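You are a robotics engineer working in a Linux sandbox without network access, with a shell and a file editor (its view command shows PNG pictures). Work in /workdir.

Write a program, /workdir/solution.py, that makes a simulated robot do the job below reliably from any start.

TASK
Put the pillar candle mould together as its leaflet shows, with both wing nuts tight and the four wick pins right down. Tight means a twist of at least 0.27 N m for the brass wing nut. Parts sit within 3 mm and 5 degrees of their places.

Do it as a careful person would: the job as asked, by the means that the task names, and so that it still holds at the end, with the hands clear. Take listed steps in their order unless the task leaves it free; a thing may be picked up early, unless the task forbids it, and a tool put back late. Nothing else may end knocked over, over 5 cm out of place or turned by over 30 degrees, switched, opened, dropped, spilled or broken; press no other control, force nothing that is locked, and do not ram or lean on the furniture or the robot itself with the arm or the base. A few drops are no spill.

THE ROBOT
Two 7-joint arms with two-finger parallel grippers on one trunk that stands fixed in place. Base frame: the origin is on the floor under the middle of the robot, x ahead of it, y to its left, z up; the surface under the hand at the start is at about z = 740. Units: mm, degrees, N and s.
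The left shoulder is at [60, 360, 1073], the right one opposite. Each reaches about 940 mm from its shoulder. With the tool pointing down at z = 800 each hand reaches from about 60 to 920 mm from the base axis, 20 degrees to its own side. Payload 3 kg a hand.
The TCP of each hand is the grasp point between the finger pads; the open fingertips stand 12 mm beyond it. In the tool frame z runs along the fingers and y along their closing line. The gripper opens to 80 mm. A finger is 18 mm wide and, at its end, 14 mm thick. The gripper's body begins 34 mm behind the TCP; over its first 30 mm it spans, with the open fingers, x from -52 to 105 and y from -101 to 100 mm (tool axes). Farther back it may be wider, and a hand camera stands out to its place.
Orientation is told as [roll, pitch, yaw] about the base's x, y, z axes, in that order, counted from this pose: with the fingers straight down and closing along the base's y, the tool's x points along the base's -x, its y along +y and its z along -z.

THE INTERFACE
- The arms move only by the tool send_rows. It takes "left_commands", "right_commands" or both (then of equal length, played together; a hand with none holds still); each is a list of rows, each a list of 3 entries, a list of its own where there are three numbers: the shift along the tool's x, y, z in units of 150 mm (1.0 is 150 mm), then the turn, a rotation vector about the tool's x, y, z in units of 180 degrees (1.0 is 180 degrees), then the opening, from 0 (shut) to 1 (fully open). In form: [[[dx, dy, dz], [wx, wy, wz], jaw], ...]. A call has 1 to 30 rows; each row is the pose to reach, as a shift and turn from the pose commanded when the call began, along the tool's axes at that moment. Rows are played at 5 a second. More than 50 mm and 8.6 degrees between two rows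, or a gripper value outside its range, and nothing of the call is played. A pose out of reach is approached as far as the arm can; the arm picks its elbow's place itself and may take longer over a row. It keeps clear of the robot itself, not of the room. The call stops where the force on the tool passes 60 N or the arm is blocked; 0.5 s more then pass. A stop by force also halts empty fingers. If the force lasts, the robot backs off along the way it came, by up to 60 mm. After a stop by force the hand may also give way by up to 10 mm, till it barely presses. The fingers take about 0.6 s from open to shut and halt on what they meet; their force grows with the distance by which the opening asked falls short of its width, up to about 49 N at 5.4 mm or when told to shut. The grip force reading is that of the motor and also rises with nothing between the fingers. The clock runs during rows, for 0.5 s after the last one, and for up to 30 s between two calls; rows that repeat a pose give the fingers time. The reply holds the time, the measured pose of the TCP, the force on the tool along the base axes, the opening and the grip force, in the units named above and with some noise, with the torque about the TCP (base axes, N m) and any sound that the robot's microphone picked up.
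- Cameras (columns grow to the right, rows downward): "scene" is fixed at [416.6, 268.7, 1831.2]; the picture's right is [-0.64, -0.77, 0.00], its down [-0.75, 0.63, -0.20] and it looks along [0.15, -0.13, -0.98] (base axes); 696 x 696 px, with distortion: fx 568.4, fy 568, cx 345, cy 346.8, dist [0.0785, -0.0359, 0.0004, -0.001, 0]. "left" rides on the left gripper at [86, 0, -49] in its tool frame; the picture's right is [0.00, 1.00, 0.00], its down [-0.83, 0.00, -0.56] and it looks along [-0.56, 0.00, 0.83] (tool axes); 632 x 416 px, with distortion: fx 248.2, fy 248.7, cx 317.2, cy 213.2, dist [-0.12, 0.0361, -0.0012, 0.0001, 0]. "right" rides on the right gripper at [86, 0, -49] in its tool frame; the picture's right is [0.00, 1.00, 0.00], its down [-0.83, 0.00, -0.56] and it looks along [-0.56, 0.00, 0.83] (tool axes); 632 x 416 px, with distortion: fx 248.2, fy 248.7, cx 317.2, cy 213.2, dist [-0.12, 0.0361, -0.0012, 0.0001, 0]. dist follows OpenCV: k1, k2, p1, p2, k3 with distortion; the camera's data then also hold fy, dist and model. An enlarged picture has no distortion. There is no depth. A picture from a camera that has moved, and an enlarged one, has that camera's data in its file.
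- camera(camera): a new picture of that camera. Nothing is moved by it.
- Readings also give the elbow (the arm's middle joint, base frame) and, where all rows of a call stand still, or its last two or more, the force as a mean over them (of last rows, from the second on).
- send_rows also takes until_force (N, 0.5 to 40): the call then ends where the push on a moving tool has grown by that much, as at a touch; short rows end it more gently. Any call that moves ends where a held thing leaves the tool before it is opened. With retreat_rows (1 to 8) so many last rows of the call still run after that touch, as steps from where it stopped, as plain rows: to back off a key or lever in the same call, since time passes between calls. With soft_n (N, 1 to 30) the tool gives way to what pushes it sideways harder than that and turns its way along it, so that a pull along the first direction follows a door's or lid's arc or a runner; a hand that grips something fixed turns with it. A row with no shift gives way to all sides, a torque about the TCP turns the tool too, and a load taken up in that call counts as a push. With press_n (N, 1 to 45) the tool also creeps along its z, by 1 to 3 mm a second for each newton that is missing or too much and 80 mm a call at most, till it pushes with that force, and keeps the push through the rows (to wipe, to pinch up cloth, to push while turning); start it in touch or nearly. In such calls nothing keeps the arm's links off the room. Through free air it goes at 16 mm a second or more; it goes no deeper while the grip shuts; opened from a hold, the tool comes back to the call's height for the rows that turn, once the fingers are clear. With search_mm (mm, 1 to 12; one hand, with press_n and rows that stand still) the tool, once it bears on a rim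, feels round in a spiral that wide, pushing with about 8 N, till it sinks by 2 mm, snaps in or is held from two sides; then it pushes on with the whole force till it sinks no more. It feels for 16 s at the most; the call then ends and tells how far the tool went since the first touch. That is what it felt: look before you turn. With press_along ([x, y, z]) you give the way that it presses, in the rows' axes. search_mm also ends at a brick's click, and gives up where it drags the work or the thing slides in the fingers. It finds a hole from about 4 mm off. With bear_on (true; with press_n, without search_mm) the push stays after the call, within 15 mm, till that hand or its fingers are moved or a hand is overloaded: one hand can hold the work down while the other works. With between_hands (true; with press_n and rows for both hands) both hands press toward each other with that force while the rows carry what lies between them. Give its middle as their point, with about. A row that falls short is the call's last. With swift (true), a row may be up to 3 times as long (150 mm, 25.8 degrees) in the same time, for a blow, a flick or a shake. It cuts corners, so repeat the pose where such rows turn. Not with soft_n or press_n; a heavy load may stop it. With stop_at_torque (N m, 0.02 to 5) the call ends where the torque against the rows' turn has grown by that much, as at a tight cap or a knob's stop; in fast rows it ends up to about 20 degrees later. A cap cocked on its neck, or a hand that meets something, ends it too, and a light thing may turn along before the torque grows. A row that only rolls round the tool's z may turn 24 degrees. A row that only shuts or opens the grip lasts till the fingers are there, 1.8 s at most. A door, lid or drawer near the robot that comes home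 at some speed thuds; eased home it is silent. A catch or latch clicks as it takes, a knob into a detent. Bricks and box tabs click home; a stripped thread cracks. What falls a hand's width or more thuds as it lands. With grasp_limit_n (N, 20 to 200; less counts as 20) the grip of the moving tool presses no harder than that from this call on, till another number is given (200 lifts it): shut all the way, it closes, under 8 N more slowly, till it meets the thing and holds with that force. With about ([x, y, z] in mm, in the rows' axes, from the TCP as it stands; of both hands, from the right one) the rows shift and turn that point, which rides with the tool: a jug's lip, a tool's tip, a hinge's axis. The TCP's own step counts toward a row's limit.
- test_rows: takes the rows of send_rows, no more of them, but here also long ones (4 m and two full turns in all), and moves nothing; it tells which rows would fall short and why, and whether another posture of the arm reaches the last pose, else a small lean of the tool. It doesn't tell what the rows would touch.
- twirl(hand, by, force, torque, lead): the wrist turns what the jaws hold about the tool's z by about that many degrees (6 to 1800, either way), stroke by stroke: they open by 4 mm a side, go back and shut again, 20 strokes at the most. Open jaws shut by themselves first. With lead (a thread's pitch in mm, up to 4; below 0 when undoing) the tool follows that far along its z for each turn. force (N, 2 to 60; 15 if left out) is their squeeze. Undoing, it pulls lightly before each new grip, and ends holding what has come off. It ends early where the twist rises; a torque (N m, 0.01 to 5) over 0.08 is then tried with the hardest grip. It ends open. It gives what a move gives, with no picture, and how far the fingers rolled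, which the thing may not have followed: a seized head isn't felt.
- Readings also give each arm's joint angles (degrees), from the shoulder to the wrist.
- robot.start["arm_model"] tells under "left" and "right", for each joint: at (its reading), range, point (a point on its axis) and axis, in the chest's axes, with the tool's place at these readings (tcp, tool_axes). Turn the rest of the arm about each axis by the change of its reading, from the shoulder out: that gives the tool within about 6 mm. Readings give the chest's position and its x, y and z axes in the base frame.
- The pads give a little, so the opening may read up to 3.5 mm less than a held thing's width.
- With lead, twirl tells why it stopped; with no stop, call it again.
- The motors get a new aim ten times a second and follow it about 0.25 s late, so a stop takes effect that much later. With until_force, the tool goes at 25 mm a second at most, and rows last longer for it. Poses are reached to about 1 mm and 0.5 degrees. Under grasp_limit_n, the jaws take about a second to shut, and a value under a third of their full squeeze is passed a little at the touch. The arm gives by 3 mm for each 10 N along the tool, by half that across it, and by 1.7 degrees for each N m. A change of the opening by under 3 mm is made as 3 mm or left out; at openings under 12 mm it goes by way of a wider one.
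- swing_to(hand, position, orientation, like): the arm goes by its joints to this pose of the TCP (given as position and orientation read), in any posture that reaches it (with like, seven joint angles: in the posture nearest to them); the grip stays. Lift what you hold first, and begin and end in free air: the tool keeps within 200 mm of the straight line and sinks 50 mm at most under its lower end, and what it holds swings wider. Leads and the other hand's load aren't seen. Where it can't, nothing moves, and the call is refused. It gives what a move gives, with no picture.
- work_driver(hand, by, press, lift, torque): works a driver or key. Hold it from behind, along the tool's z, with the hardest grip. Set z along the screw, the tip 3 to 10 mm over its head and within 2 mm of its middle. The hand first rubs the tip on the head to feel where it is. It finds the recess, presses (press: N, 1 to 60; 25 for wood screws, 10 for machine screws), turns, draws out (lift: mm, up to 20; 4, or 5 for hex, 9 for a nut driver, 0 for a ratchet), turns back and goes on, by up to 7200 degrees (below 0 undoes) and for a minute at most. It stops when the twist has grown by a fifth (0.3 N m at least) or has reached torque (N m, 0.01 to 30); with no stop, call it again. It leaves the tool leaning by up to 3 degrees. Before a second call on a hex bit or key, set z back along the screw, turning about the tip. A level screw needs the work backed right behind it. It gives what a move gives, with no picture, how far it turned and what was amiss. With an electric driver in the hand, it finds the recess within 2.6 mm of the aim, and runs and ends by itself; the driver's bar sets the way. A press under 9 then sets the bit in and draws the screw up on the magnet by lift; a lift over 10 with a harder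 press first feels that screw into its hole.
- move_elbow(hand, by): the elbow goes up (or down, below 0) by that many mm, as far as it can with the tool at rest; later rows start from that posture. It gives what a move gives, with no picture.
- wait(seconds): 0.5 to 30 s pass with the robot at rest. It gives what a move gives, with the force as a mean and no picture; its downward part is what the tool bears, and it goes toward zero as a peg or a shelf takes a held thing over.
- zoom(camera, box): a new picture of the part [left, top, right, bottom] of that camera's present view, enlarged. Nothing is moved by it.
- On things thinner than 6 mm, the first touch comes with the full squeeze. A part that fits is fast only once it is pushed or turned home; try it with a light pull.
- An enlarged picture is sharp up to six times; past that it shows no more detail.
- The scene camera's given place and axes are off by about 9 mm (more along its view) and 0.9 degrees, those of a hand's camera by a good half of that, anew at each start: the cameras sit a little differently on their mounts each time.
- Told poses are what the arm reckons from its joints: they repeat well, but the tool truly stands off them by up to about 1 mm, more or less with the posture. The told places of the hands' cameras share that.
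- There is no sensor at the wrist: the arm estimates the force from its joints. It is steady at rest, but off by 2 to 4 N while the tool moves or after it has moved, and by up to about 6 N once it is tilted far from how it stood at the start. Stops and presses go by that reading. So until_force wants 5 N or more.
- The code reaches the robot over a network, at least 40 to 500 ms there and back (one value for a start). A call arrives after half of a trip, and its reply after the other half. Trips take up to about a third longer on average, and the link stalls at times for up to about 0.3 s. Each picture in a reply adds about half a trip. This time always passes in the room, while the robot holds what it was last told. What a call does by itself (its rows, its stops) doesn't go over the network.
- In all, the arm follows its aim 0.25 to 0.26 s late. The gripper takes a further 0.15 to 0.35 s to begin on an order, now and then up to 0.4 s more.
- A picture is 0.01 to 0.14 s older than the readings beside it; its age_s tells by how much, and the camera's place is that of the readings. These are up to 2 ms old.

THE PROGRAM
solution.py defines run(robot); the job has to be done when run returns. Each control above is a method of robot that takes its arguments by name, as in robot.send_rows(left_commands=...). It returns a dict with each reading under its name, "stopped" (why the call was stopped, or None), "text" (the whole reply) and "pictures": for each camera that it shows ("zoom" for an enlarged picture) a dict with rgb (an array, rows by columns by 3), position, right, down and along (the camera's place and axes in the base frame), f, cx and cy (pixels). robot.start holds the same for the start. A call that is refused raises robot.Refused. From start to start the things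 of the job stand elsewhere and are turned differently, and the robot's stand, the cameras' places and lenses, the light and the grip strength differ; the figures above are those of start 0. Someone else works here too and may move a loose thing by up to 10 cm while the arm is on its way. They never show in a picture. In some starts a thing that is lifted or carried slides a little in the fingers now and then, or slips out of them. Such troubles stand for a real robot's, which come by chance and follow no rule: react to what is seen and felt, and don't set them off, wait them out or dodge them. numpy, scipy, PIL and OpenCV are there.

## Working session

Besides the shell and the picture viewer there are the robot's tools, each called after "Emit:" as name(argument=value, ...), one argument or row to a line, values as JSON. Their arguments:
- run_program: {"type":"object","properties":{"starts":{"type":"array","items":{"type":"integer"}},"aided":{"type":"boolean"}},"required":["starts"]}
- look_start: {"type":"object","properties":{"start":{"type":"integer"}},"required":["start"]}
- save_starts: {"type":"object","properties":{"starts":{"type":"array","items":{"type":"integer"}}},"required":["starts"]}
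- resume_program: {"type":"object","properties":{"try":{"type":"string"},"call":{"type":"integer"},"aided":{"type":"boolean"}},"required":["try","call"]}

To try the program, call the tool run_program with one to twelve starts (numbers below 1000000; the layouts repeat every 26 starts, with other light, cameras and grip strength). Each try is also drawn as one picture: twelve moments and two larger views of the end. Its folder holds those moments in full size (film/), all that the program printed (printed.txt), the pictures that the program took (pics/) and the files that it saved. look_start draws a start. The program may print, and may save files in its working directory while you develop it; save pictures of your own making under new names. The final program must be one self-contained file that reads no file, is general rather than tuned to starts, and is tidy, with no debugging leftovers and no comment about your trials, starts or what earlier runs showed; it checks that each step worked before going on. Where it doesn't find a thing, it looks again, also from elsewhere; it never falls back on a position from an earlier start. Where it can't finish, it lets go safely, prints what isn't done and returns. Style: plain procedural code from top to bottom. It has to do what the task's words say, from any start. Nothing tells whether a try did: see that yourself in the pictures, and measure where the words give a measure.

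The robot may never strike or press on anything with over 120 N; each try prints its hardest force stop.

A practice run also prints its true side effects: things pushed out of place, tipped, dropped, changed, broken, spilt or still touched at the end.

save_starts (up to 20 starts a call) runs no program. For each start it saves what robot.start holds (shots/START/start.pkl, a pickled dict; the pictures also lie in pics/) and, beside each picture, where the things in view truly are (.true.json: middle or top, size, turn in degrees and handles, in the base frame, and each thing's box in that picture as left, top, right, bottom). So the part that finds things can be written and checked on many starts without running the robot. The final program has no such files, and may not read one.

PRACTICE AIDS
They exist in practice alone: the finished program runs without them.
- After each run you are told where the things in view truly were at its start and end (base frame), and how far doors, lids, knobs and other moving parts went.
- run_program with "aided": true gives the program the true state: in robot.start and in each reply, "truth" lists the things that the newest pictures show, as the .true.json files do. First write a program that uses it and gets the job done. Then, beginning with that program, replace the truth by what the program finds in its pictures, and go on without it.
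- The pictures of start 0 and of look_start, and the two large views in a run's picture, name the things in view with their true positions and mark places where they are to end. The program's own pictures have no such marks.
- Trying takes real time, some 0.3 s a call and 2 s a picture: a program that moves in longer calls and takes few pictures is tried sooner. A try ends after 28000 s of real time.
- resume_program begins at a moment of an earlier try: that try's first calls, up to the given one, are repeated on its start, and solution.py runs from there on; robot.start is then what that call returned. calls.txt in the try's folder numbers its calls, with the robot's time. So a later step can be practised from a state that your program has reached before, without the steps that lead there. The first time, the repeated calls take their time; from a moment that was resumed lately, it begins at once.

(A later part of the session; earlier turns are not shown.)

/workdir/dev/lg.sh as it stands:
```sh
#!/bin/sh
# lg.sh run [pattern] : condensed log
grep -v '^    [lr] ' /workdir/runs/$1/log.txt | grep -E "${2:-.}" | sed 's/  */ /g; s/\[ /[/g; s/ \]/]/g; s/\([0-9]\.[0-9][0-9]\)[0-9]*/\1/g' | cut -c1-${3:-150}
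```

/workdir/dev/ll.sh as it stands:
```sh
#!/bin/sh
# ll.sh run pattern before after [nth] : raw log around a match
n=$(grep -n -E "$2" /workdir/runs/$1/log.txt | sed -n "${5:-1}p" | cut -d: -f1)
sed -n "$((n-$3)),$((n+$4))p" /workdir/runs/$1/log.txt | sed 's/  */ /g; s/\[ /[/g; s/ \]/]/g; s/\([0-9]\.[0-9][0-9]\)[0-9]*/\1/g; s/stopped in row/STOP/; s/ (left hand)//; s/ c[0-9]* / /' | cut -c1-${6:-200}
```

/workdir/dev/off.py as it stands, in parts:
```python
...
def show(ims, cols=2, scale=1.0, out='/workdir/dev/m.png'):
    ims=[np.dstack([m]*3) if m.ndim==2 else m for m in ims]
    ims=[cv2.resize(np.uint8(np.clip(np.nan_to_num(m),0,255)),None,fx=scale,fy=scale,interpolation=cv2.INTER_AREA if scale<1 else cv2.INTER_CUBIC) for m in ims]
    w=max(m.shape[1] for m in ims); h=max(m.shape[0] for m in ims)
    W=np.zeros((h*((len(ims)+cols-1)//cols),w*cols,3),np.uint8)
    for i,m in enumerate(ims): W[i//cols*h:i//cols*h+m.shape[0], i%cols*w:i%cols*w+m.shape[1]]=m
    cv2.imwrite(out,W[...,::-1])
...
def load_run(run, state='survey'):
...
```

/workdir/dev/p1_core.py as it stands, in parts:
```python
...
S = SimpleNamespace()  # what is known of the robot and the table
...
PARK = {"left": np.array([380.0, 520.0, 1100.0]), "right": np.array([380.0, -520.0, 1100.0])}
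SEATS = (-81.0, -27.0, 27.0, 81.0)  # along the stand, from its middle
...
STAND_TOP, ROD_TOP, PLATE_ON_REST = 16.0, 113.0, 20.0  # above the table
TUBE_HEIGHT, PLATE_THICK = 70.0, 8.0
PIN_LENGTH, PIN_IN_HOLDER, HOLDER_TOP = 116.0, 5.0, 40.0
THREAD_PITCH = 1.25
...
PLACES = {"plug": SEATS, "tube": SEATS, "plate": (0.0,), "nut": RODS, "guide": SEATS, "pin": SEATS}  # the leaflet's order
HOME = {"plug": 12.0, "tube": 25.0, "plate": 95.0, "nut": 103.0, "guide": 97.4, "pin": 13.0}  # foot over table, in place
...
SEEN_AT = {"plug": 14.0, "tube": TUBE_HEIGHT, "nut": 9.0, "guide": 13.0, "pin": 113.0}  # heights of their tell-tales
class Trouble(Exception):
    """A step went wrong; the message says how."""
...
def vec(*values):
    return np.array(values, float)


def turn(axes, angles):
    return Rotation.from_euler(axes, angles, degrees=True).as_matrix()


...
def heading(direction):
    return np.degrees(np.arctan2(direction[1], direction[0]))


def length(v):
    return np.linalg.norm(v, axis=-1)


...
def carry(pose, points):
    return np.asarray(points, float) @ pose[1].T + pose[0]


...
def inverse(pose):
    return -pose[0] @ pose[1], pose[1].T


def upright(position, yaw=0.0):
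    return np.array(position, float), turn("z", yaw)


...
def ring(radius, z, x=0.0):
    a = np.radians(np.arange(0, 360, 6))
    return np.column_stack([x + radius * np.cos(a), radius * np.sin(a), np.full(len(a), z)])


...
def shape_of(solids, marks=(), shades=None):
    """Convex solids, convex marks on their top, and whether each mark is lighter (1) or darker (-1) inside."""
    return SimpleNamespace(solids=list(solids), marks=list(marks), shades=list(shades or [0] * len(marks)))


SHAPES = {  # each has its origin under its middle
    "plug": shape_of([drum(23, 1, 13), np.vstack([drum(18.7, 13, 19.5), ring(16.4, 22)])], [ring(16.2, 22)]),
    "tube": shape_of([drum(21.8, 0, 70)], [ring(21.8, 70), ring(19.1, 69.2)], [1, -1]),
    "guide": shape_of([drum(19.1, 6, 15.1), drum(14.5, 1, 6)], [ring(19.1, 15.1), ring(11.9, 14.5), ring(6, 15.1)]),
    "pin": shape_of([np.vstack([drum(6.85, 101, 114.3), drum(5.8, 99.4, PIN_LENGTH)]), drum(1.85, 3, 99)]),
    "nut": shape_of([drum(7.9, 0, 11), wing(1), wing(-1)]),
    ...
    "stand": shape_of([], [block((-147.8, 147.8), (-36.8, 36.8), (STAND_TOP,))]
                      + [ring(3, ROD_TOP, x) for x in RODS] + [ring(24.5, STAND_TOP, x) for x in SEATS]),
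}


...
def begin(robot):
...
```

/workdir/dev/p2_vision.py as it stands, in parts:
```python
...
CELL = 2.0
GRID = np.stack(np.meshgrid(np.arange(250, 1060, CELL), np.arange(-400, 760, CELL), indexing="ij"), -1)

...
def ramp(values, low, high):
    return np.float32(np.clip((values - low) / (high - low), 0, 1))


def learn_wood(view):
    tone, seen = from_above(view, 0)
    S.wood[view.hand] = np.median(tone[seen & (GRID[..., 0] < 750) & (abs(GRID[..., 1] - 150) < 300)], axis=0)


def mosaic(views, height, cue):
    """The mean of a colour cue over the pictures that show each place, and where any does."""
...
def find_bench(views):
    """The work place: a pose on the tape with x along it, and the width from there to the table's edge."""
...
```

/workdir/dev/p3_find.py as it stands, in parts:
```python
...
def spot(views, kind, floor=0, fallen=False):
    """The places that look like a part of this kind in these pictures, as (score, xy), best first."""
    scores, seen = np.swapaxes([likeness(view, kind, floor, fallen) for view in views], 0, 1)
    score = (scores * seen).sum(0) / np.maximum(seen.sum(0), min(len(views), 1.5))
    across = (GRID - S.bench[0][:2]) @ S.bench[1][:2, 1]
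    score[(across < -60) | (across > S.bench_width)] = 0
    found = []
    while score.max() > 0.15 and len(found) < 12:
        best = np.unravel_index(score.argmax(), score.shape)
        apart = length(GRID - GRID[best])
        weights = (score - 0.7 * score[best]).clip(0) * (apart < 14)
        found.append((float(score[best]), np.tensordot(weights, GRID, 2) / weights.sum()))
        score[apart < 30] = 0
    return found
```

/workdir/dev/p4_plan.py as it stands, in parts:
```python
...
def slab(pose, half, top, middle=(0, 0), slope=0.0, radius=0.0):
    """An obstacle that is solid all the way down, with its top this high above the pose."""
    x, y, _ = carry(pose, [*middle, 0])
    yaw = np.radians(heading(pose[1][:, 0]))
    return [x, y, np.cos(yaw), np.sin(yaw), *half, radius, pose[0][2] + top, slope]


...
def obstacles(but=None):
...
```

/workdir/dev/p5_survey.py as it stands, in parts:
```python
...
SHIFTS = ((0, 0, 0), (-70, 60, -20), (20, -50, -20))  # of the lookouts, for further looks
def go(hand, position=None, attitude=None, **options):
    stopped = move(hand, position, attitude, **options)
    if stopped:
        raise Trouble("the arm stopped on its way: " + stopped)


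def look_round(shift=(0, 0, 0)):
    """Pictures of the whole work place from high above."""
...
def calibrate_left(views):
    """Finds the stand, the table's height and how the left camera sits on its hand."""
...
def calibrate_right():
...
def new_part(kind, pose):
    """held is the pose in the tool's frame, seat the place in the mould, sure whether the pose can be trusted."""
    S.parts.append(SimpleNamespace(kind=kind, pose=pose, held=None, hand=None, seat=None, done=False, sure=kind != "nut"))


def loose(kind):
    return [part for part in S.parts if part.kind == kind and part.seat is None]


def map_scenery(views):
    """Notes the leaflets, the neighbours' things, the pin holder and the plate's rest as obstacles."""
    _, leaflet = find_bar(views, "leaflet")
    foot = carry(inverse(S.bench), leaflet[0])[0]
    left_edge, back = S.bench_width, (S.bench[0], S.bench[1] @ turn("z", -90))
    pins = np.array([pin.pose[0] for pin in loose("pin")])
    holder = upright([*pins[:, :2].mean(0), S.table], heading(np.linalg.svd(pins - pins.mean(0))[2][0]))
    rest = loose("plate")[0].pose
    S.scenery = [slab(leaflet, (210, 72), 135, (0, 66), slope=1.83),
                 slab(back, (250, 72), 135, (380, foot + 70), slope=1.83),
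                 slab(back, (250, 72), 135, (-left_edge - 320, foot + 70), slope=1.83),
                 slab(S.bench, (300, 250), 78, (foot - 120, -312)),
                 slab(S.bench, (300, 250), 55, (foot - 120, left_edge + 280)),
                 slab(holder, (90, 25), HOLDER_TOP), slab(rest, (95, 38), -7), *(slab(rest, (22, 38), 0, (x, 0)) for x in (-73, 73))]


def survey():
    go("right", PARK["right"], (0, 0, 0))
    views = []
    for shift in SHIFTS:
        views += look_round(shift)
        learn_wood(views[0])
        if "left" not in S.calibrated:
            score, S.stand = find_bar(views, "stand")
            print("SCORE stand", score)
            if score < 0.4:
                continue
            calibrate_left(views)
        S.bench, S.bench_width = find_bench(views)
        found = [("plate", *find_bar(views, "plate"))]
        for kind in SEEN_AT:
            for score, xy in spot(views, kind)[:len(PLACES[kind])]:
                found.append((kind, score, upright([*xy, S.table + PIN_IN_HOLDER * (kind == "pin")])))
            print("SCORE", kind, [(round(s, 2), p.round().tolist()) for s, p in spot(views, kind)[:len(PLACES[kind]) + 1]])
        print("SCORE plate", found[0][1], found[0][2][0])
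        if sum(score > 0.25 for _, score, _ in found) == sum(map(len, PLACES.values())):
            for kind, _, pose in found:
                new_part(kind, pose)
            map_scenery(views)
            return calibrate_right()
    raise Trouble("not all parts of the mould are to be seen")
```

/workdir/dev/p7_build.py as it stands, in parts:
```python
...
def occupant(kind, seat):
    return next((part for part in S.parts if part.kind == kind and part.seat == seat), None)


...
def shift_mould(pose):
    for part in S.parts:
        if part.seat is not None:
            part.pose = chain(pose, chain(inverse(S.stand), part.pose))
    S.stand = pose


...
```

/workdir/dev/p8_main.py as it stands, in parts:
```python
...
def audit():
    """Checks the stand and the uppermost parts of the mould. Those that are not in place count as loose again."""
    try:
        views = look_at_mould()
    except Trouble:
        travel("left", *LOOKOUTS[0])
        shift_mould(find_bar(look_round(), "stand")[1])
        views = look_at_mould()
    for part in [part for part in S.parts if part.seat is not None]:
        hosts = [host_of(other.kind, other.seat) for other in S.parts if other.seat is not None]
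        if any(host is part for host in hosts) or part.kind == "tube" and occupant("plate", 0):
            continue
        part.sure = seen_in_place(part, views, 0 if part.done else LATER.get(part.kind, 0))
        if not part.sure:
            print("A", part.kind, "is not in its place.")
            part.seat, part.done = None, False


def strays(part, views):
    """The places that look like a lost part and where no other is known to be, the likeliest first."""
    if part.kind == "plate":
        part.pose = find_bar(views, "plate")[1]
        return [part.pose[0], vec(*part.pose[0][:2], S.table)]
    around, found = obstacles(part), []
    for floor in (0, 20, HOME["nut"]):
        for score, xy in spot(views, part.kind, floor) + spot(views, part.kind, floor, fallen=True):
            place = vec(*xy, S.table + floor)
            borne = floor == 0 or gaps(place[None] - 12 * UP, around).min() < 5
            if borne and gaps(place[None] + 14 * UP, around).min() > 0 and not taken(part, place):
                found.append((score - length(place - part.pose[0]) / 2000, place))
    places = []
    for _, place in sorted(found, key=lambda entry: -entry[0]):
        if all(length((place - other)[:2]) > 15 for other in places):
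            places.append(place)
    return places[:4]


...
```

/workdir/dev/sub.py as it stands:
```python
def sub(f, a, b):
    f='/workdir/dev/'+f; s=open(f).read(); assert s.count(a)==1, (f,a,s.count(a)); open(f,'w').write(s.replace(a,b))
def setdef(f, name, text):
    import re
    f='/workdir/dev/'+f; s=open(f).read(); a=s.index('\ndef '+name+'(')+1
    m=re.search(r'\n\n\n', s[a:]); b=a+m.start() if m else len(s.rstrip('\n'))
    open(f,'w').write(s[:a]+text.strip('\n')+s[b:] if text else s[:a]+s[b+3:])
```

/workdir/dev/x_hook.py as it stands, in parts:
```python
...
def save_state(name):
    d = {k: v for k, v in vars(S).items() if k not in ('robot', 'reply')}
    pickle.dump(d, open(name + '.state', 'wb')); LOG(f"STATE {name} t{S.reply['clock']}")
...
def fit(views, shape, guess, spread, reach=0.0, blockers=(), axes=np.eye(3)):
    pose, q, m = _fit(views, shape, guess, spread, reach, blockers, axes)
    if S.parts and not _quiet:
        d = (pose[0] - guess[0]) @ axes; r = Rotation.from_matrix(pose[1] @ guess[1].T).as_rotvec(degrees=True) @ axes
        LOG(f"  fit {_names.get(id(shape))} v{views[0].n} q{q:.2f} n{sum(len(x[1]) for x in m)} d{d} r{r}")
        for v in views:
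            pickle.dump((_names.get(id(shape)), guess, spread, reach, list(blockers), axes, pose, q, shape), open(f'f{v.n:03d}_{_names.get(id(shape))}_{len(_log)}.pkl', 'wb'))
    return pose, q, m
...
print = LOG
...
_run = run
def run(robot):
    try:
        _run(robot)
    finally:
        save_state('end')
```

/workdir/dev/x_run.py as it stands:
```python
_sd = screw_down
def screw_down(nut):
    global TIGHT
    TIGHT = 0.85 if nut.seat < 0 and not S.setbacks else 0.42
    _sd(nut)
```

```bash
cd /workdir/dev && cat off.py sub.py fv.py t11.py; ls ../runs | tail -12; ls ../shots | head -40; nproc; free -g; df -h /workdir
```

```text
import pickle, glob, json, numpy as np, cv2
from types import SimpleNamespace
np.set_printoptions(suppress=True, linewidth=200, precision=2)
for f in sorted(glob.glob('/workdir/dev/p[0-9]_*.py')): exec(open(f).read())
def loadv(f):
    v = SimpleNamespace(**pickle.load(open(f,'rb')))
    v.soft = cv2.GaussianBlur(np.float32(v.rgb), (0, 0), 0.8)
    return v
def show(ims, cols=2, scale=1.0, out='/workdir/dev/m.png'):
    ims=[np.dstack([m]*3) if m.ndim==2 else m for m in ims]
    ims=[cv2.resize(np.uint8(np.clip(np.nan_to_num(m),0,255)),None,fx=scale,fy=scale,interpolation=cv2.INTER_AREA if scale<1 else cv2.INTER_CUBIC) for m in ims]
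    w=max(m.shape[1] for m in ims); h=max(m.shape[0] for m in ims)
    W=np.zeros((h*((len(ims)+cols-1)//cols),w*cols,3),np.uint8)
    for i,m in enumerate(ims): W[i//cols*h:i//cols*h+m.shape[0], i%cols*w:i%cols*w+m.shape[1]]=m
    cv2.imwrite(out,W[...,::-1])
def truth(s):
    T={}
    for t in json.load(open(f'/workdir/shots/{s%26}/pics/000_scene.true.json'))['things']:
        T.setdefault(t['name'].split()[-1],[]).append(t)
    return T

def overlay(view, shape, pose, blockers=(), im=None, col=(255,0,255)):
    if im is None: im=view.rgb.copy()
    pts,n,_=outline(view,shape,pose,blockers)
    if len(pts):
        for u,v in project(view,carry(pose,pts)): cv2.circle(im,(int(u*16),int(v*16)),10,col,-1,cv2.LINE_AA,4)
    return im
def setup(s):
    S.table=740.; S.wood={}; S.mount_error={'left':np.zeros(6)}
    V=[loadv(f'/workdir/runs/008_start{s}/{n}.pkl') for n in ['o0','o1','o2','o3','o4','c0','c1','c2']]
    learn_wood(V[0]); sc,st=find_bar(V[:5],'stand'); M=[]; Q=[]
    for v in V:
        p,q,m=fit([v],SHAPES['stand'],st,(10,10,10,.7,.7,3),25,rods(st)); Q.append(round(q,2))
        if q>0.5: M+=m
    st=solve_mount('left',M,st,vec(30,30,30,5)); S.table=st[0][2]; S.stand=st
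    for v in V: v.eye=nudged(v.told,S.mount_error['left'])
    return V,sc,Q
def oldview(f):
    pic,r=pickle.load(open(f,'rb')); told=camera_pose(pic); m=np.load('/workdir/dev/cal0.npy')[:6]
    o=r['left_orientation']; tool=(np.array(r['left_position']), turn('xyz',o)@frame((0,0,0)))
    v=SimpleNamespace(hand='left',lens=pic,rgb=pic['rgb'],told=told,eye=nudged(told,m),tool=tool)
    v.soft=cv2.GaussianBlur(np.float32(v.rgb),(0,0),0.8); v.hidden=cover(v,[carry(tool,p) for p in fingers(r['left_opening'])],4)
    return v
def tri(views,pix):
    return least_squares(lambda P: np.concatenate([project(v,P)[0]-p for v,p in zip(views,pix)]), [600,0,760.])
def shapefit(views, make, g0, poses, spread, iters=3, blockers=(), steps=(0.5,0.15)):
    g=np.array(g0,float)
    for it in range(iters):
        poses=[fit(views,make(g),p,spread,0,blockers)[0] for p in poses]
        blur=[cv2.GaussianBlur(v.soft,(0,0),1.8 if it<1 else 0.6) for v in views]
        def cost(g):
            c=0
            for p in poses:
                for v,b in zip(views,blur):
                    pts,n,sh=outline(v,make(g),p,blockers)
                    if len(pts)>5: c+=np.sqrt(contrast(b,project(v,carry(p,pts)),n,sh)).mean()
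            return c
        best=cost(g)
        for st in steps:
            for i in range(len(g)):
                for sg in (1,-1):
                    while True:
                        h=g.copy(); h[i]+=sg*st; c=cost(h)
                        if c<=best: break
                        g,best=h,c
    return g,poses
def load_run(run, state='survey'):
    d=glob.glob(f'/workdir/runs/{run}*/')[0]
    for k,v in pickle.load(open(d+state+'.state','rb')).items(): setattr(S,k,v)
    def V(a,b=None):
        out=[loadv(d+f'v{i:03d}.pkl') for i in range(a,(b or a)+1)]
        for v in out: v.eye=nudged(v.told,S.mount_error[v.hand])
        return out
    return V
def sub(f, a, b):
    f='/workdir/dev/'+f; s=open(f).read(); assert s.count(a)==1, (f,a,s.count(a)); open(f,'w').write(s.replace(a,b))
def setdef(f, name, text):
    import re
    f='/workdir/dev/'+f; s=open(f).read(); a=s.index('\ndef '+name+'(')+1
    m=re.search(r'\n\n\n', s[a:]); b=a+m.start() if m else len(s.rstrip('\n'))
    open(f,'w').write(s[:a]+text.strip('\n')+s[b:] if text else s[:a]+s[b+3:])
# fv.py run scale cols fitfile-prefixes... : overlays of logged fits
exec(open('/workdir/dev/off.py').read())
import sys
d=glob.glob(f'/workdir/runs/{sys.argv[1]}*/')[0]; ims=[]
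for a in sys.argv[4:]:
    v=loadv(d+f'v{int(a):03d}.pkl'); im=v.rgb.copy(); im[v.hidden]=im[v.hidden]*0.75
    for f in sorted(glob.glob(d+f'f{int(a):03d}_*')):
        name,guess,spread,reach,bl,axes,pose,q,*sh=pickle.load(open(f,'rb'))
        shape=sh[0] if sh else SHAPES[name or 'plug']
        overlay(v,shape,pose,bl,im,(255,0,255) if q>0.6 else (255,255,0))
    if len(sys.argv[2].split('c'))>1: im=im[88:328,166:466]
    ims.append(im)
show(ims,int(sys.argv[3]),float(sys.argv[2].rstrip('c')))
exec(open('/workdir/dev/off.py').read())
ims=[]
for s in (1,2,4,10):
    V=load_run(f'036_start{s}','end'); vs=V(0,4)
    sc,pose=find_bar(vs,'leaflet')
    make=lambda g: shape_of([], [np.array([(x,y,z) for x in (-g[0],g[0]) for y,z in ((0,g[3]),(g[1],g[2]))])])
    g=[210,142,260,0]
    p,q,m=fit(vs,make(g),pose,(10,10,0.1,0.1,0.1,2),25)
    g2,ps=shapefit(vs,make,g,[p],(10,10,0.1,0.1,0.1,2),iters=2,steps=(3,1))
    print(s,sc,q,p[0]-pose[0],heading(p[1][:,0]),heading(pose[1][:,0]),g2,ps[0][0]-p[0], carry(inverse(S.bench),p[0]), heading(S.bench[1][:,0]), S.bench_width)
    if s in (1,4): ims+=[overlay(v,make(g2),ps[0]) for v in (vs[0],vs[2],vs[3])]
show(ims,2)
028_start0
029_start0
030_start0
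031_start0
032_start0
033_start0
034_start0
035_start0
036_start1
036_start10
036_start2
036_start4
0
1
10
11
12
13
14
15
2
3
4
5
6
7
8
9
2
               total        used        free      shared  buff/cache   available
Mem:               3           0           3           0           0           3
Swap:              0           0           0
Filesystem      Size  Used Avail Use% Mounted on
/dev/vda        252G  2.6G   79G   4% /
```

View /workdir/start0/pics/000_scene.png

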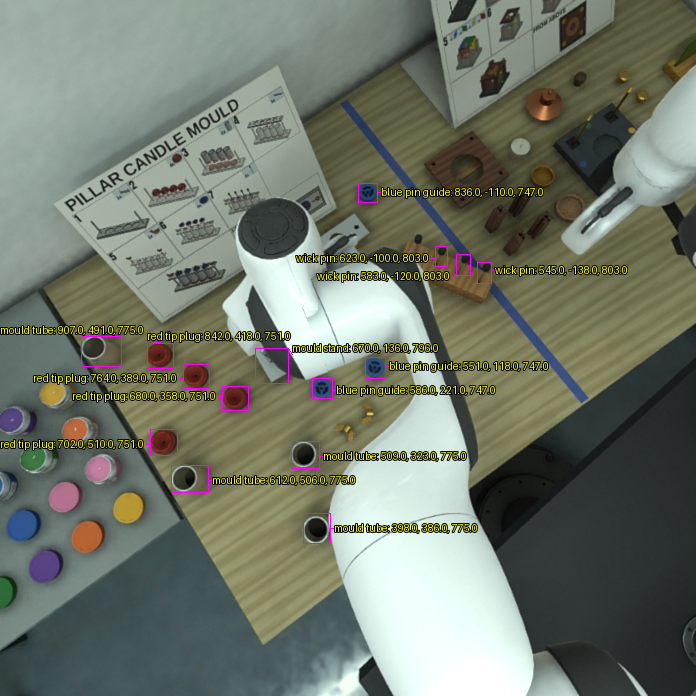

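```bash
cd /workdir/dev && python3 - <<'E'
from sub import *
sub('off.py',"d=glob.glob(f'/workdir/runs/{run}*/')[0]","d=sorted(glob.glob(f'/workdir/runs/{run}*/'),key=len)[0]")
sub('fv.py',"d=glob.glob(f'/workdir/runs/{sys.argv[1]}*/')[0]","d=sorted(glob.glob(f'/workdir/runs/{sys.argv[1]}*/'),key=len)[0]")
E
python3 t11.py; ./lg.sh 036_start1 'Setback|===' | head -30; ./ll.sh 036_start1 Setback 10 1 1 260
```

```text
1 0.6708470582962036 0.5652173913043478 [2.07 3.13 0.  ] 177.82201895948126 -180.0 [211. 146. 253.   0.] [-0.29  0.29 -0.  ] [-388.59   10.41    0.  ] -2.0 732
2 0.7620371580123901 0.7944785276073619 [-5.99  0.65  0.05] -88.0672000440643 -88.0 [212. 146. 259.   3.] [-0.56 -1.05  0.05] [175.39 365.11   0.05] 1.5000000000000002 732
4 0.6472989916801453 0.78515625 [-4.48  1.56  0.03] -94.10303009602332 -94.0 [212. 146. 263.   4.] [-1.38 -1.14  0.02] [227.78 372.62   0.03] -3.5 732
10 0.7889625430107117 0.704225352112676 [-2.87  2.99  0.04] -92.66241442954963 -92.0 [212. 142. 255.   4.] [-0.81 -0.75  0.03] [206.72 363.01   0.04] -3.0000000000000004 732
=== plug -81.0 t113.2 T86
=== plug -27.0 t134.3 T104
=== plug 27.0 t155.4 T122
=== plug 81.0 t177.1 T142
Setback: the arm stopped on its way: fell short
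Setback: the arm stopped on its way: fell short
=== plug 81.0 t227.8 T174
=== tube -81.0 t274.3 T217
=== tube -27.0 t305.4 T250
=== tube 27.0 t326.2 T269
=== tube 81.0 t345.9 T287
=== plate 0.0 t367.2 T309
=== nut -128.0 t392.0 T333
Setback: the plate is out of its place
=== nut -128.0 t760.1 T995
Setback: the nut is not seen on its rod
=== nut -128.0 t785.1 T1009
Setback: the nut is not seen on its rod
=== nut -128.0 t819.5 T1030
Setback: the nut is not seen on its rod
=== nut -128.0 t852.8 T1051
Setback: the nut is not seen on its rod
=== nut -128.0 t888.2 T1073
Setback: the arm stopped on its way: stopped in row 8 (left hand): the held thing left the tool; the commanded pose is now the measured one
Setback: the arm stopped on its way: fell short
Setback: the arm stopped on its way: fell short
 l 4r e[-0.2 0.2 0.] p[647.4 38.7 831.7] a[-97.9 0. -0.2] F[-0.6 0.3 -0.1] Tz-0.05 o57.0 g0.1 q[-1 45 34 97 -33 47 -49] E95 t177.1 T142 
 fit plug v36 q0.65 n108 d[0.3 -1.28 0.5] r[-0.63 -0.11 0.04]
=== plug 81.0 t177.1 T142
pick plug@[911.26 384.59 738.8]
 l 3r e[-0.62 0.52 -0.3] p[646.9 39.1 891.4] a[-97.9 0. -0.2] F[0.5 -1.4 -1.8] Tz-0.04 o60.2 g0.1 q[-3 39 37 98 -29 52 -51] E90 t178.6 T143 
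 l 2r e[-0.62 0.42 -0.5] p[646.9 39. 891.2] a[-97.9 0. -0.2] F[0.6 -1.4 -1.8] Tz-0.03 o60.2 g0.0 q[-3 39 37 98 -29 52 -51] E90 t179.7 T144 
 l 10r e[-0.28 0.66 -1.2] p[829.4 382.9 890.5] a[-143. -0.2 0.2] F[0. 1.2 -0.4] Tz-0.04 o60.2 g0.2 q[-23 59 37 61 -33 68 -131] E65 t182.4 T145 
 l 5r e[-0.18 0.16 0.] p[829.5 382.4 891.7] a[-143.03 29.8 -0.3] F[-0.6 0.4 1.3] Tz-0.13 o60.2 g0.0 q[-20 45 25 87 -60 37 -103] E56 t184.0 T146 
 l 3r e[-0.36 -0.79 -0.5] p[910.9 383.8 891.2] a[-143.13 30. -0.37] F[-3.8 -1. 0.2] Tz-0.2 o60.2 g0.1 q[-13 63 25 57 -55 46 -115] E31 t185.3 T146 
 l 3r e[2.04 -1.29 37.6] p[913.3 383.3 864.9] a[-141.9 32.45 -6.45] F[-25.6 -2.5 40.8] Tz-1.86 o60.2 g0.2 q[-16 64 25 61 -57 34 -112] E46 t186.5 T147 
Setback: the arm stopped on its way: fell short
clear_hand left
```

```bash
cd /workdir/dev && cat > t12.py <<'E'
exec(open('/workdir/dev/off.py').read())
V=load_run('036_start1','end'); vs=V(0,4)
grey, seen = mosaic(vs, 5, lambda red, blue, bright: ramp(blue - red, 0.12, 0.28) * ramp(bright, -0.7, -0.4))
show([v.rgb for v in vs]+[(np.where(seen,grey,0.4)*255)[::-1,::-1]],3,0.8)
E
python3 t12.py
```

```text
(no output)
```

View /workdir/dev/m.png

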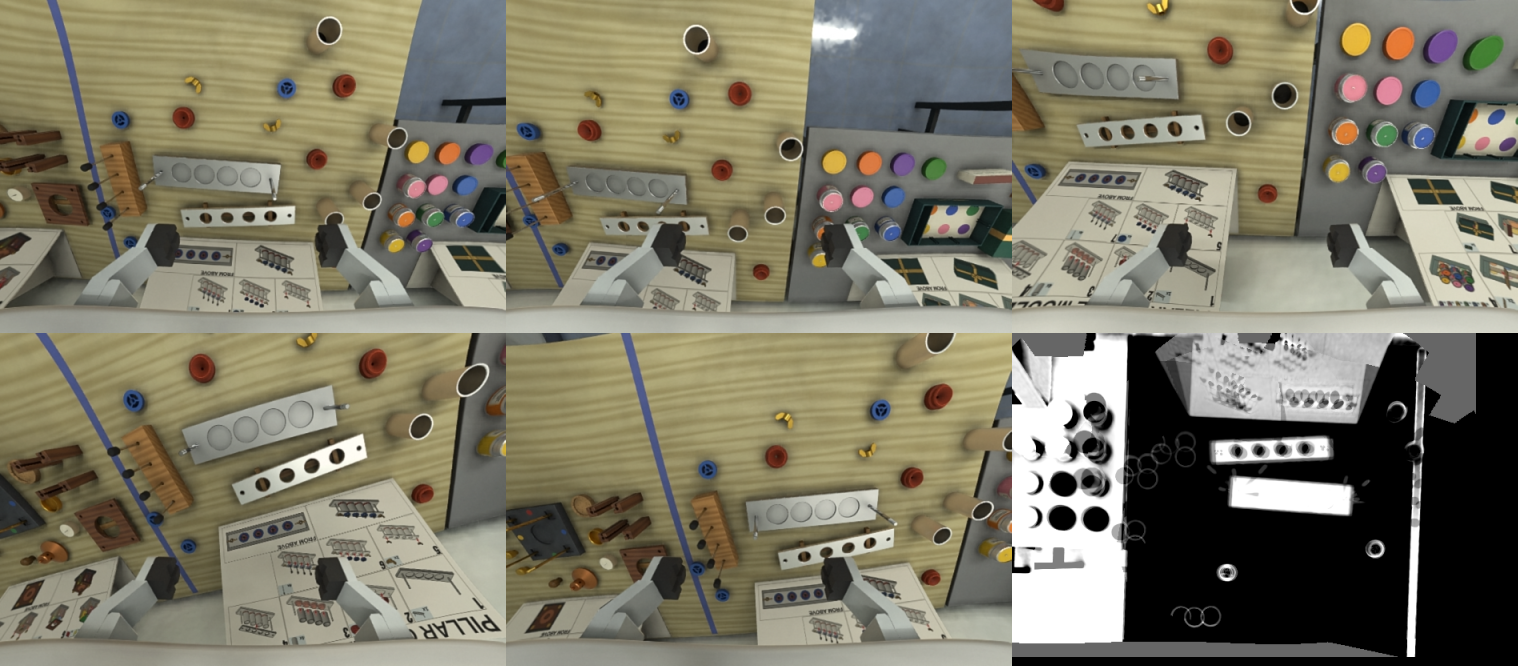

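```bash
cd /workdir/dev && ./ll.sh 036_start4 TWIST 14 12 1 230; echo; ./ll.sh 036_start2 TWIST 6 18 1 200; echo; ./lg.sh 036_start4 'NUT|PULL' | head -20
```

```text
 fit stand v97 q0.98 n150 d[0. -0.16 -0.03] r[-0. 0. 0.]
 fit stand v97 q0.98 n151 d[0.01 0. -0.03] r[-0. 0. 0.]
 fit nut v97 q0.90 n67 d[0.17 0.3 0.15] r[-0.02 -0.16 -0.17]
STATE nut t689.1
=== nut -128.0 t689.1 T763
screw_down nut@[703.72 189.83 849.19]
 l 5r e[-0.25 0.58 -0.13] p[703.3 190.1 936.] a[-164.8 0.1 -0.3] F[-0.6 -1. 0.4] Tz-0.1 o20.5 g0.0 q[-4 30 21 99 -13 53 -142] E43 t691.1 T764 
 l 3r e[0.05 -0.32 -0.39] p[703.6 189.2 888.8] a[-164.9 0. 0.2] F[-2.1 0.1 0.4] Tz-0.05 o20.5 g0.1 q[-2 34 20 99 -15 48 -140] E47 t692.4 T764 
 fit nut v99 q0.90 n57 d[-0.58 0.19 -0.2] r[-0.01 -0.08 0.28]
NUT [-0.58 0.19 0.19] -43.32
 l 6r e[-0.07 0.11 0.07] p[703.5 189.5 889.1] a[-63.3 -0. 0.2] F[-4. 0.5 1.2] Tz0.0 o20.5 g0.0 q[12 32 3 99 -2 47 -47] E8 t694.4 T766 
 l 7r e[0.25 -0.02 0.41] p[703.8 189.5 864.4] a[-63.5 -0. 0.2] F[0.2 -1.8 2.6] Tz-0.16 o20.5 g0.1 q[12 35 3 100 -2 45 -47] E8 t696.4 T767 {'until_force': 10} 
 l 21r e[0.25 -0.21 0.45] p[703.9 189.3 864.6] a[-85.6 0.1 0.1] F[-1.1 0.8 0.3] Tz0.35 o20.8 g15.2 q[8 35 7 99 -6 45 -66] E18 t700.0 T771 {'stop_at_torque': 0.3} STOP 8: the torque grew by the amount asked; the comm 
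 l 2r e[0. 0. 0.] p[703.9 189.3 864.6] a[-87.1 0.1 0.1] F[-2.6 -0.1 1.1] Tz1.02 o20.8 g19.4 q[8 35 7 99 -6 45 -68] E18 t701.1 T775 
TWIST 1.17 [-87.7 0.1 0.1] None
 l 2r e[-0.2 0.2 0.] p[703.7 189.5 864.6] a[-79.9 0.1 0.1] F[-1.4 0.3 -0.8] Tz0.58 o17.1 g26.2 q[9 35 6 100 -5 45 -61] E15 t703.9 T786 STOP 2: the held thing left the tool; the commanded p 
Setback: the arm stopped on its way: STOP 2: the held thing left the tool; the commanded pose is now the measured one
clear_hand left
 l 3r e[0. 0. 0.] p[703.8 189.5 864.6] a[-79.9 0.1 0.1] F[-0.7 0.9 -0.1] Tz-0.02 o27.9 g0.0 q[9 35 6 100 -5 45 -61] E16 t706.4 T789 
 l 4r e[-0.1 -0.5 0.2] p[703.7 189. 916.] a[-79.9 0.1 0.1] F[-2.3 -0.6 0.4] Tz-0.13 o27.9 g0.0 q[8 30 7 99 -4 50 -62] E14 t707.8 T790 
clear_hand right
 r 3r e[0. 0. 0.] p[380.4 -519.7 1101.3] a[0.1 0.3 0.] F[-0.8 -0.4 0.4] Tz0.02 o80.0 g0.0 q[9 -41 -30 146 -20 71 -8] E-125 t710.1 T791 
 r 2r e[0. 0. 0.] p[380.4 -519.7 1101.3] a[0.1 0.3 0.] F[-0.7 -0.4 0.3] Tz0.02 o80.0 g0.0 q[9 -41 -30 146 -20 71 -8] E-125 t711.1 T792 
audit 
look_at_mould 
 l 2r e[-0.26 0.3 -0.29] p[703.5 189.6 935.4] a[-79.8 0.1 0.1] F[0.6 0.2 -1.5] Tz-0.21 o79.7 g0.1 q[8 28 7 98 -4 52 -62] E15 t713.0 T793 
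 l 10r e[-0.26 -0.41 -0.49] p[679.2 63.4 935.2] a[-10.8 0.1 0.2] F[-0.4 0.9 1.7] Tz-0.21 o79.7 g0.0 q[26 32 -1 93 1 54 14] E-3 t715.6 T794 

NUT [-0.73 -0.02 -0.01] -117.53
 l 10r e[0.12 0.85 0.72] p[636.2 309.4 874.8] a[42.7 0.3 0.] F[0.3 0.5 -0.6] Tz-0.13 o18.2 g0.0 q[-30 26 35 120 -23 40 63] E76 t635.3 T703 
 l 7r e[-0.1 0.18 -0.69] p[635.9 308.7 847.7] a[42.5 0.3 0.] F[0.7 -0.4 0.] Tz0.09 o18.2 g0.0 q[-28 29 33 120 -25 37 64] E81 t637.4 T704 {'until_force': 10} 
 l 21r e[-0.36 0.01 -0.11] p[635.6 308.6 848.] a[-36.3 0.2 -0.1] F[0.4 0.4 -1.] Tz-0.04 o18.4 g0.6 q[-41 35 46 119 -39 42 -5] E123 t644.0 T717 {'stop_at_torque': 0.3} 
 l 21r e[-0.01 0.11 -0.1] p[635.9 308.7 848.] a[-40.5 0.2 0.] F[0.3 0.9 -0.6] Tz0.01 o18.2 g0.0 q[-41 35 47 118 -39 42 -9] E125 t645.2 T721 {'stop_at_torque': 0.3} STOP 3: the torque grew by the amoun
 l 2r e[-0.1 0. 0.] p[635.8 308.7 848.] a[-42.7 0.2 0.] F[1.5 0.3 -0.3] Tz0.29 o18.2 g0.6 q[-41 35 47 118 -39 42 -11] E126 t646.4 T724 
TWIST 0.19 [-42.88 0.2 0.] None
 l 2r e[0.14 0. 0.] p[636. 308.7 848.] a[-44.3 0.2 0.] F[0.5 0. 0.5] Tz0.69 o18.2 g1.0 q[-41 36 47 118 -40 42 -12] E127 t649.2 T734 
TWIST 0.59 [-44.95 0.2 0.] None
 l 2r e[0.28 -0.3 0.] p[636.2 308.4 848.] a[-47.1 0.1 0.1] F[0.6 0. 1.] Tz0.43 o18.4 g0.6 q[-42 36 48 118 -40 42 -15] E129 t652.0 T743 
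TWIST 0.31 [-47.31 0.16 0.04] None
 l 2r e[0.37 -0.48 0.1] p[636.4 308.1 848.1] a[-49.7 0.1 0.1] F[1.2 -0.2 -0.1] Tz0.51 o18.6 g1.5 q[-42 36 48 118 -40 43 -17] E130 t654.8 T753 
TWIST 0.39 [-49.77 0.14 0.06] None
 l 2r e[-0.18 -0.09 0.06] p[636. 308.3 848.1] a[-52.5 0.1 0.1] F[2. -1.9 0.] Tz0.43 o18.6 g2.2 q[-42 36 48 118 -41 43 -20] E132 t657.7 T761 
TWIST 0.33 [-52.36 0.12 0.08] None
 l 2r e[0.19 0.05 0.04] p[636.3 308.4 848.1] a[-54.1 0. 0.1] F[1. -0.9 0.5] Tz0.66 o18.6 g2.5 q[-43 36 48 118 -41 43 -21] E133 t660.5 T770 
TWIST 0.55 [-54.56 0.07 0.09] None
 l 2r e[-0.38 -0.47 0.22] p[635.8 307.9 848.3] a[-57.4 0. 0.1] F[1. -2.9 -0.5] Tz0.47 o18.7 g2.1 q[-43 37 49 118 -41 43 -24] E133 t663.4 T779 
TWIST 0.37 [-57.19 0.04 0.09] None
 l 2r e[-0.53 -0.28 0.13] p[635.5 307.9 848.3] a[-59.6 -0.1 0.1] F[2.1 -2.1 -1.4] Tz0.42 o18.7 g2.2 q[-43 37 49 118 -42 43 -26] E135 t666.2 T788 
TWIST 0.31 [-59.66 -0.01 0.1] None
Setback: the stand turns with the nut
clear_hand left
 l 3r e[0.2 0.6 0.] p[635.7 308.5 848.3] a[-60.4 0.3 0.] F[0.9 0. -0.8] Tz-0.06 o26.7 g0.0 q[-43 37 49 118 -42 43 -27] E135 t670.7 T799 
 l 4r e[0.2 0.7 0.] p[635.7 308.6 900.4] a[-60.4 0.2 0.] F[0.9 0.1 0.6] Tz-0.12 o26.7 g0.0 q[-48 32 56 119 -36 48 -30] E128 t672.2 T799 

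PULL [0. 0. 0.] [-1.9 2.3 -3.1]
NUT [-0.91 0.47 6.9] 85.48
NUT [-0.85 0.15 6.29] -129.31
NUT [-1.05 0.25 5.55] -127.18
NUT [-0.91 0.22 5.08] -125.53
NUT [-0.99 0.23 4.33] -125.53
NUT [-0.8 0.22 3.8] -127.28
NUT [-0.75 0.36 3.47] -128.42
NUT [-0.93 0.24 2.71] -125.55
NUT [-1.02 0.32 2.05] -128.17
NUT [-0.99 0.51 1.29] -126.05
NUT [-0.77 0.15 0.55] -128.39
NUT [-0.96 0.2 -0.04] -124.73
NUT [-0.46 0.04 0.29] -43.43
NUT [-0.58 0.19 0.19] -43.32
NUT [-0.36 0.2 0.33] -43.47
NUT [-0.58 0.25 0.49] -43.39
NUT [-0.84 0.43 0.08] -43.37
NUT [-0.47 0.15 0.15] -43.44
NUT [-0.54 0.19 0.12] -43.50
```

```bash
cd /workdir/dev && python3 - <<'E'
from sub import *
setdef('p2_vision.py','find_bar','''
def across_bench(places):
    """How far these places are to the left of the tape."""
    return (places - S.bench[0][:2]) @ S.bench[1][:2, 1]


def find_bar(views, kind, top):
    """The best place for the stand, the plate or the leaflet's foot with its top that high, as (score, pose)."""
    half, thick = {"stand": ((148, 37), STAND_TOP), "plate": ((142, 26), PLATE_THICK), "leaflet": ((210, 6), top)}[kind]
    grey, seen = mosaic(views, top, lambda red, blue, bright: ramp(blue - red, 0.12, 0.28) * ramp(bright, -0.7, -0.4))
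    grey = cv2.resize(np.float32(np.where(seen, grey, 0.4)), None, fx=0.5, fy=0.5, interpolation=cv2.INTER_AREA)
    allowed = abs(across_bench(GRID[::2, ::2]) - S.bench_width / 2) < (80 if kind == "leaflet" else S.bench_width / 2)
    best = 0.0, None
    for yaw in heading(S.bench[1][:, 0]) + np.arange(-100, -79, 2) if kind == "leaflet" else range(-180, 0, 2):
        u, v = (np.mgrid[-58:59, -58:59].transpose(1, 2, 0) * 2 * CELL @ turn("z", yaw)[:2, :2]).transpose(2, 0, 1)
        u, beyond, v = abs(u), (v > 0) & (kind == "leaflet"), abs(v)
        body = (u < half[0]) & (v < half[1])
        holes = (np.hypot(np.minimum(abs(u - SEATS[2]), abs(u - SEATS[3])), v) < 13) & (kind == "plate")
        ends, sides = (u < half[0] + 16) & (v < half[1]) & ~body, (u < half[0]) & (v < half[1] + 14) & ~body
        parts = (body & ~holes, 1.0), (ends, -0.3), (sides & ~beyond, -0.7), (holes, -0.5)
        kernel = sum(weight * part / max(part.sum(), 1) for part, weight in parts)
        score = cv2.filter2D(grey, -1, np.float32(kernel)) * allowed
        i, j = np.unravel_index(score.argmax(), score.shape)
        if score[i, j] > best[0]:
            best = float(score[i, j]), upright([*(GRID[2 * i, 2 * j] + CELL / 2), S.table + top - thick], yaw)
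    return best
''')
sub('p2_vision.py','np.arange(250, 1060, CELL)','np.arange(248, 1060, CELL)')
sub('p3_find.py','across = (GRID - S.bench[0][:2]) @ S.bench[1][:2, 1]','across = across_bench(GRID)')
sub('p3_find.py','''        score[apart < 30] = 0
    return found''','''        score[apart < 30] = 0
    return found


def in_a_row(found):
    """Those of the spotted pins that have a neighbour, as they do in their full holder."""
    return [(score, xy) for score, xy in found
            if any(other > 0.25 and abs(length(xy - place) - PIN_PITCH) < 5 for other, place in found)]''')
sub('p1_core.py','PIN_LENGTH, PIN_IN_HOLDER, HOLDER_TOP = 116.0, 5.0, 40.0','PIN_LENGTH, PIN_IN_HOLDER, PIN_PITCH, HOLDER_TOP = 116.0, 5.0, 43.0, 40.0')
sub('p1_core.py','''+ [ring(24.5, STAND_TOP, x) for x in SEATS]),
''','''+ [ring(24.5, STAND_TOP, x) for x in SEATS]),
    "leaflet": shape_of([], [np.array([(x, *edge) for x in (-212.0, 212.0) for edge in ((0, 4), (145, 260))])]),
''')
setdef('p5_survey.py','map_scenery','''
def map_scenery(views):
    """Notes the leaflets, the neighbours' things, the pin holder and the plate's rest as obstacles."""
    leaflet = fit(views, SHAPES["leaflet"], find_bar(views, "leaflet", 5)[1], (10, 10, 0.1, 0.1, 0.1, 2), 25)[0]
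    foot = carry(inverse(S.bench), leaflet[0])[0]
    left_edge, back = S.bench_width, (S.bench[0], S.bench[1] @ turn("z", -90))
    pins = np.array([pin.pose[0] for pin in loose("pin")])
    holder = upright([*pins[:, :2].mean(0), S.table], heading(np.linalg.svd(pins - pins.mean(0))[2][0]))
    rest = loose("plate")[0].pose
    S.scenery = [slab(leaflet, (215, 74), 139, (0, 71), slope=1.77),
                 slab(back, (250, 72), 135, (380, foot + 70), slope=1.83),
                 slab(back, (250, 72), 135, (-left_edge - 320, foot + 70), slope=1.83),
                 slab(S.bench, (300, 250), 78, (foot - 120, -312)),
                 slab(S.bench, (300, 250), 55, (foot - 120, left_edge + 280)),
                 slab(holder, (90, 25), HOLDER_TOP), slab(rest, (95, 38), -7), *(slab(rest, (22, 38), 0, (x, 0)) for x in (-73, 73))]
''')
setdef('p5_survey.py','survey','''
def survey():
    go("right", PARK["right"], (0, 0, 0))
    views = []
    for shift in SHIFTS:
        views += look_round(shift)
        learn_wood(views[0])
        S.bench, S.bench_width = find_bench(views)
        if "left" not in S.calibrated:
            score, S.stand = find_bar(views, "stand", STAND_TOP)
            print("SCORE stand", score)
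            if score < 0.4:
                continue
            calibrate_left(views)
            S.bench, S.bench_width = find_bench(views)
        found = [("plate", *find_bar(views, "plate", PLATE_ON_REST))]
        for kind in SEEN_AT:
            spots = in_a_row(spot(views, kind)) if kind == "pin" else spot(views, kind)
            for score, xy in spots[:len(PLACES[kind])]:
                found.append((kind, score, upright([*xy, S.table + PIN_IN_HOLDER * (kind == "pin")])))
            print("SCORE", kind, [(round(s, 2), p.round().tolist()) for s, p in spots[:len(PLACES[kind]) + 1]])
        print("SCORE plate", found[0][1], found[0][2][0])
        if sum(score > 0.25 for _, score, _ in found) == sum(map(len, PLACES.values())):
            for kind, _, pose in found:
                new_part(kind, pose)
            map_scenery(views)
            return calibrate_right()
    raise Trouble("not all parts of the mould are to be seen")
''')
sub('p8_main.py','find_bar(views, "plate")[1]','find_bar(views, "plate", PLATE_ON_REST)[1]')
sub('p8_main.py','''        shift_mould(find_bar(look_round(), "stand")[1])
''','''        kind, top = ("plate", HOME["nut"]) if occupant("plate", 0) else ("stand", STAND_TOP)
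        place, axes = find_bar(look_round(), kind, top)[1]
        shift_mould((vec(*place[:2], S.table), axes))
''')
open('x_run.py','w').write('''
def run(robot):
    begin(robot)
    survey()
    save_state('end')
''')
E
./mk.sh x_hook.py x_run.py
```

```text
(no output)
```

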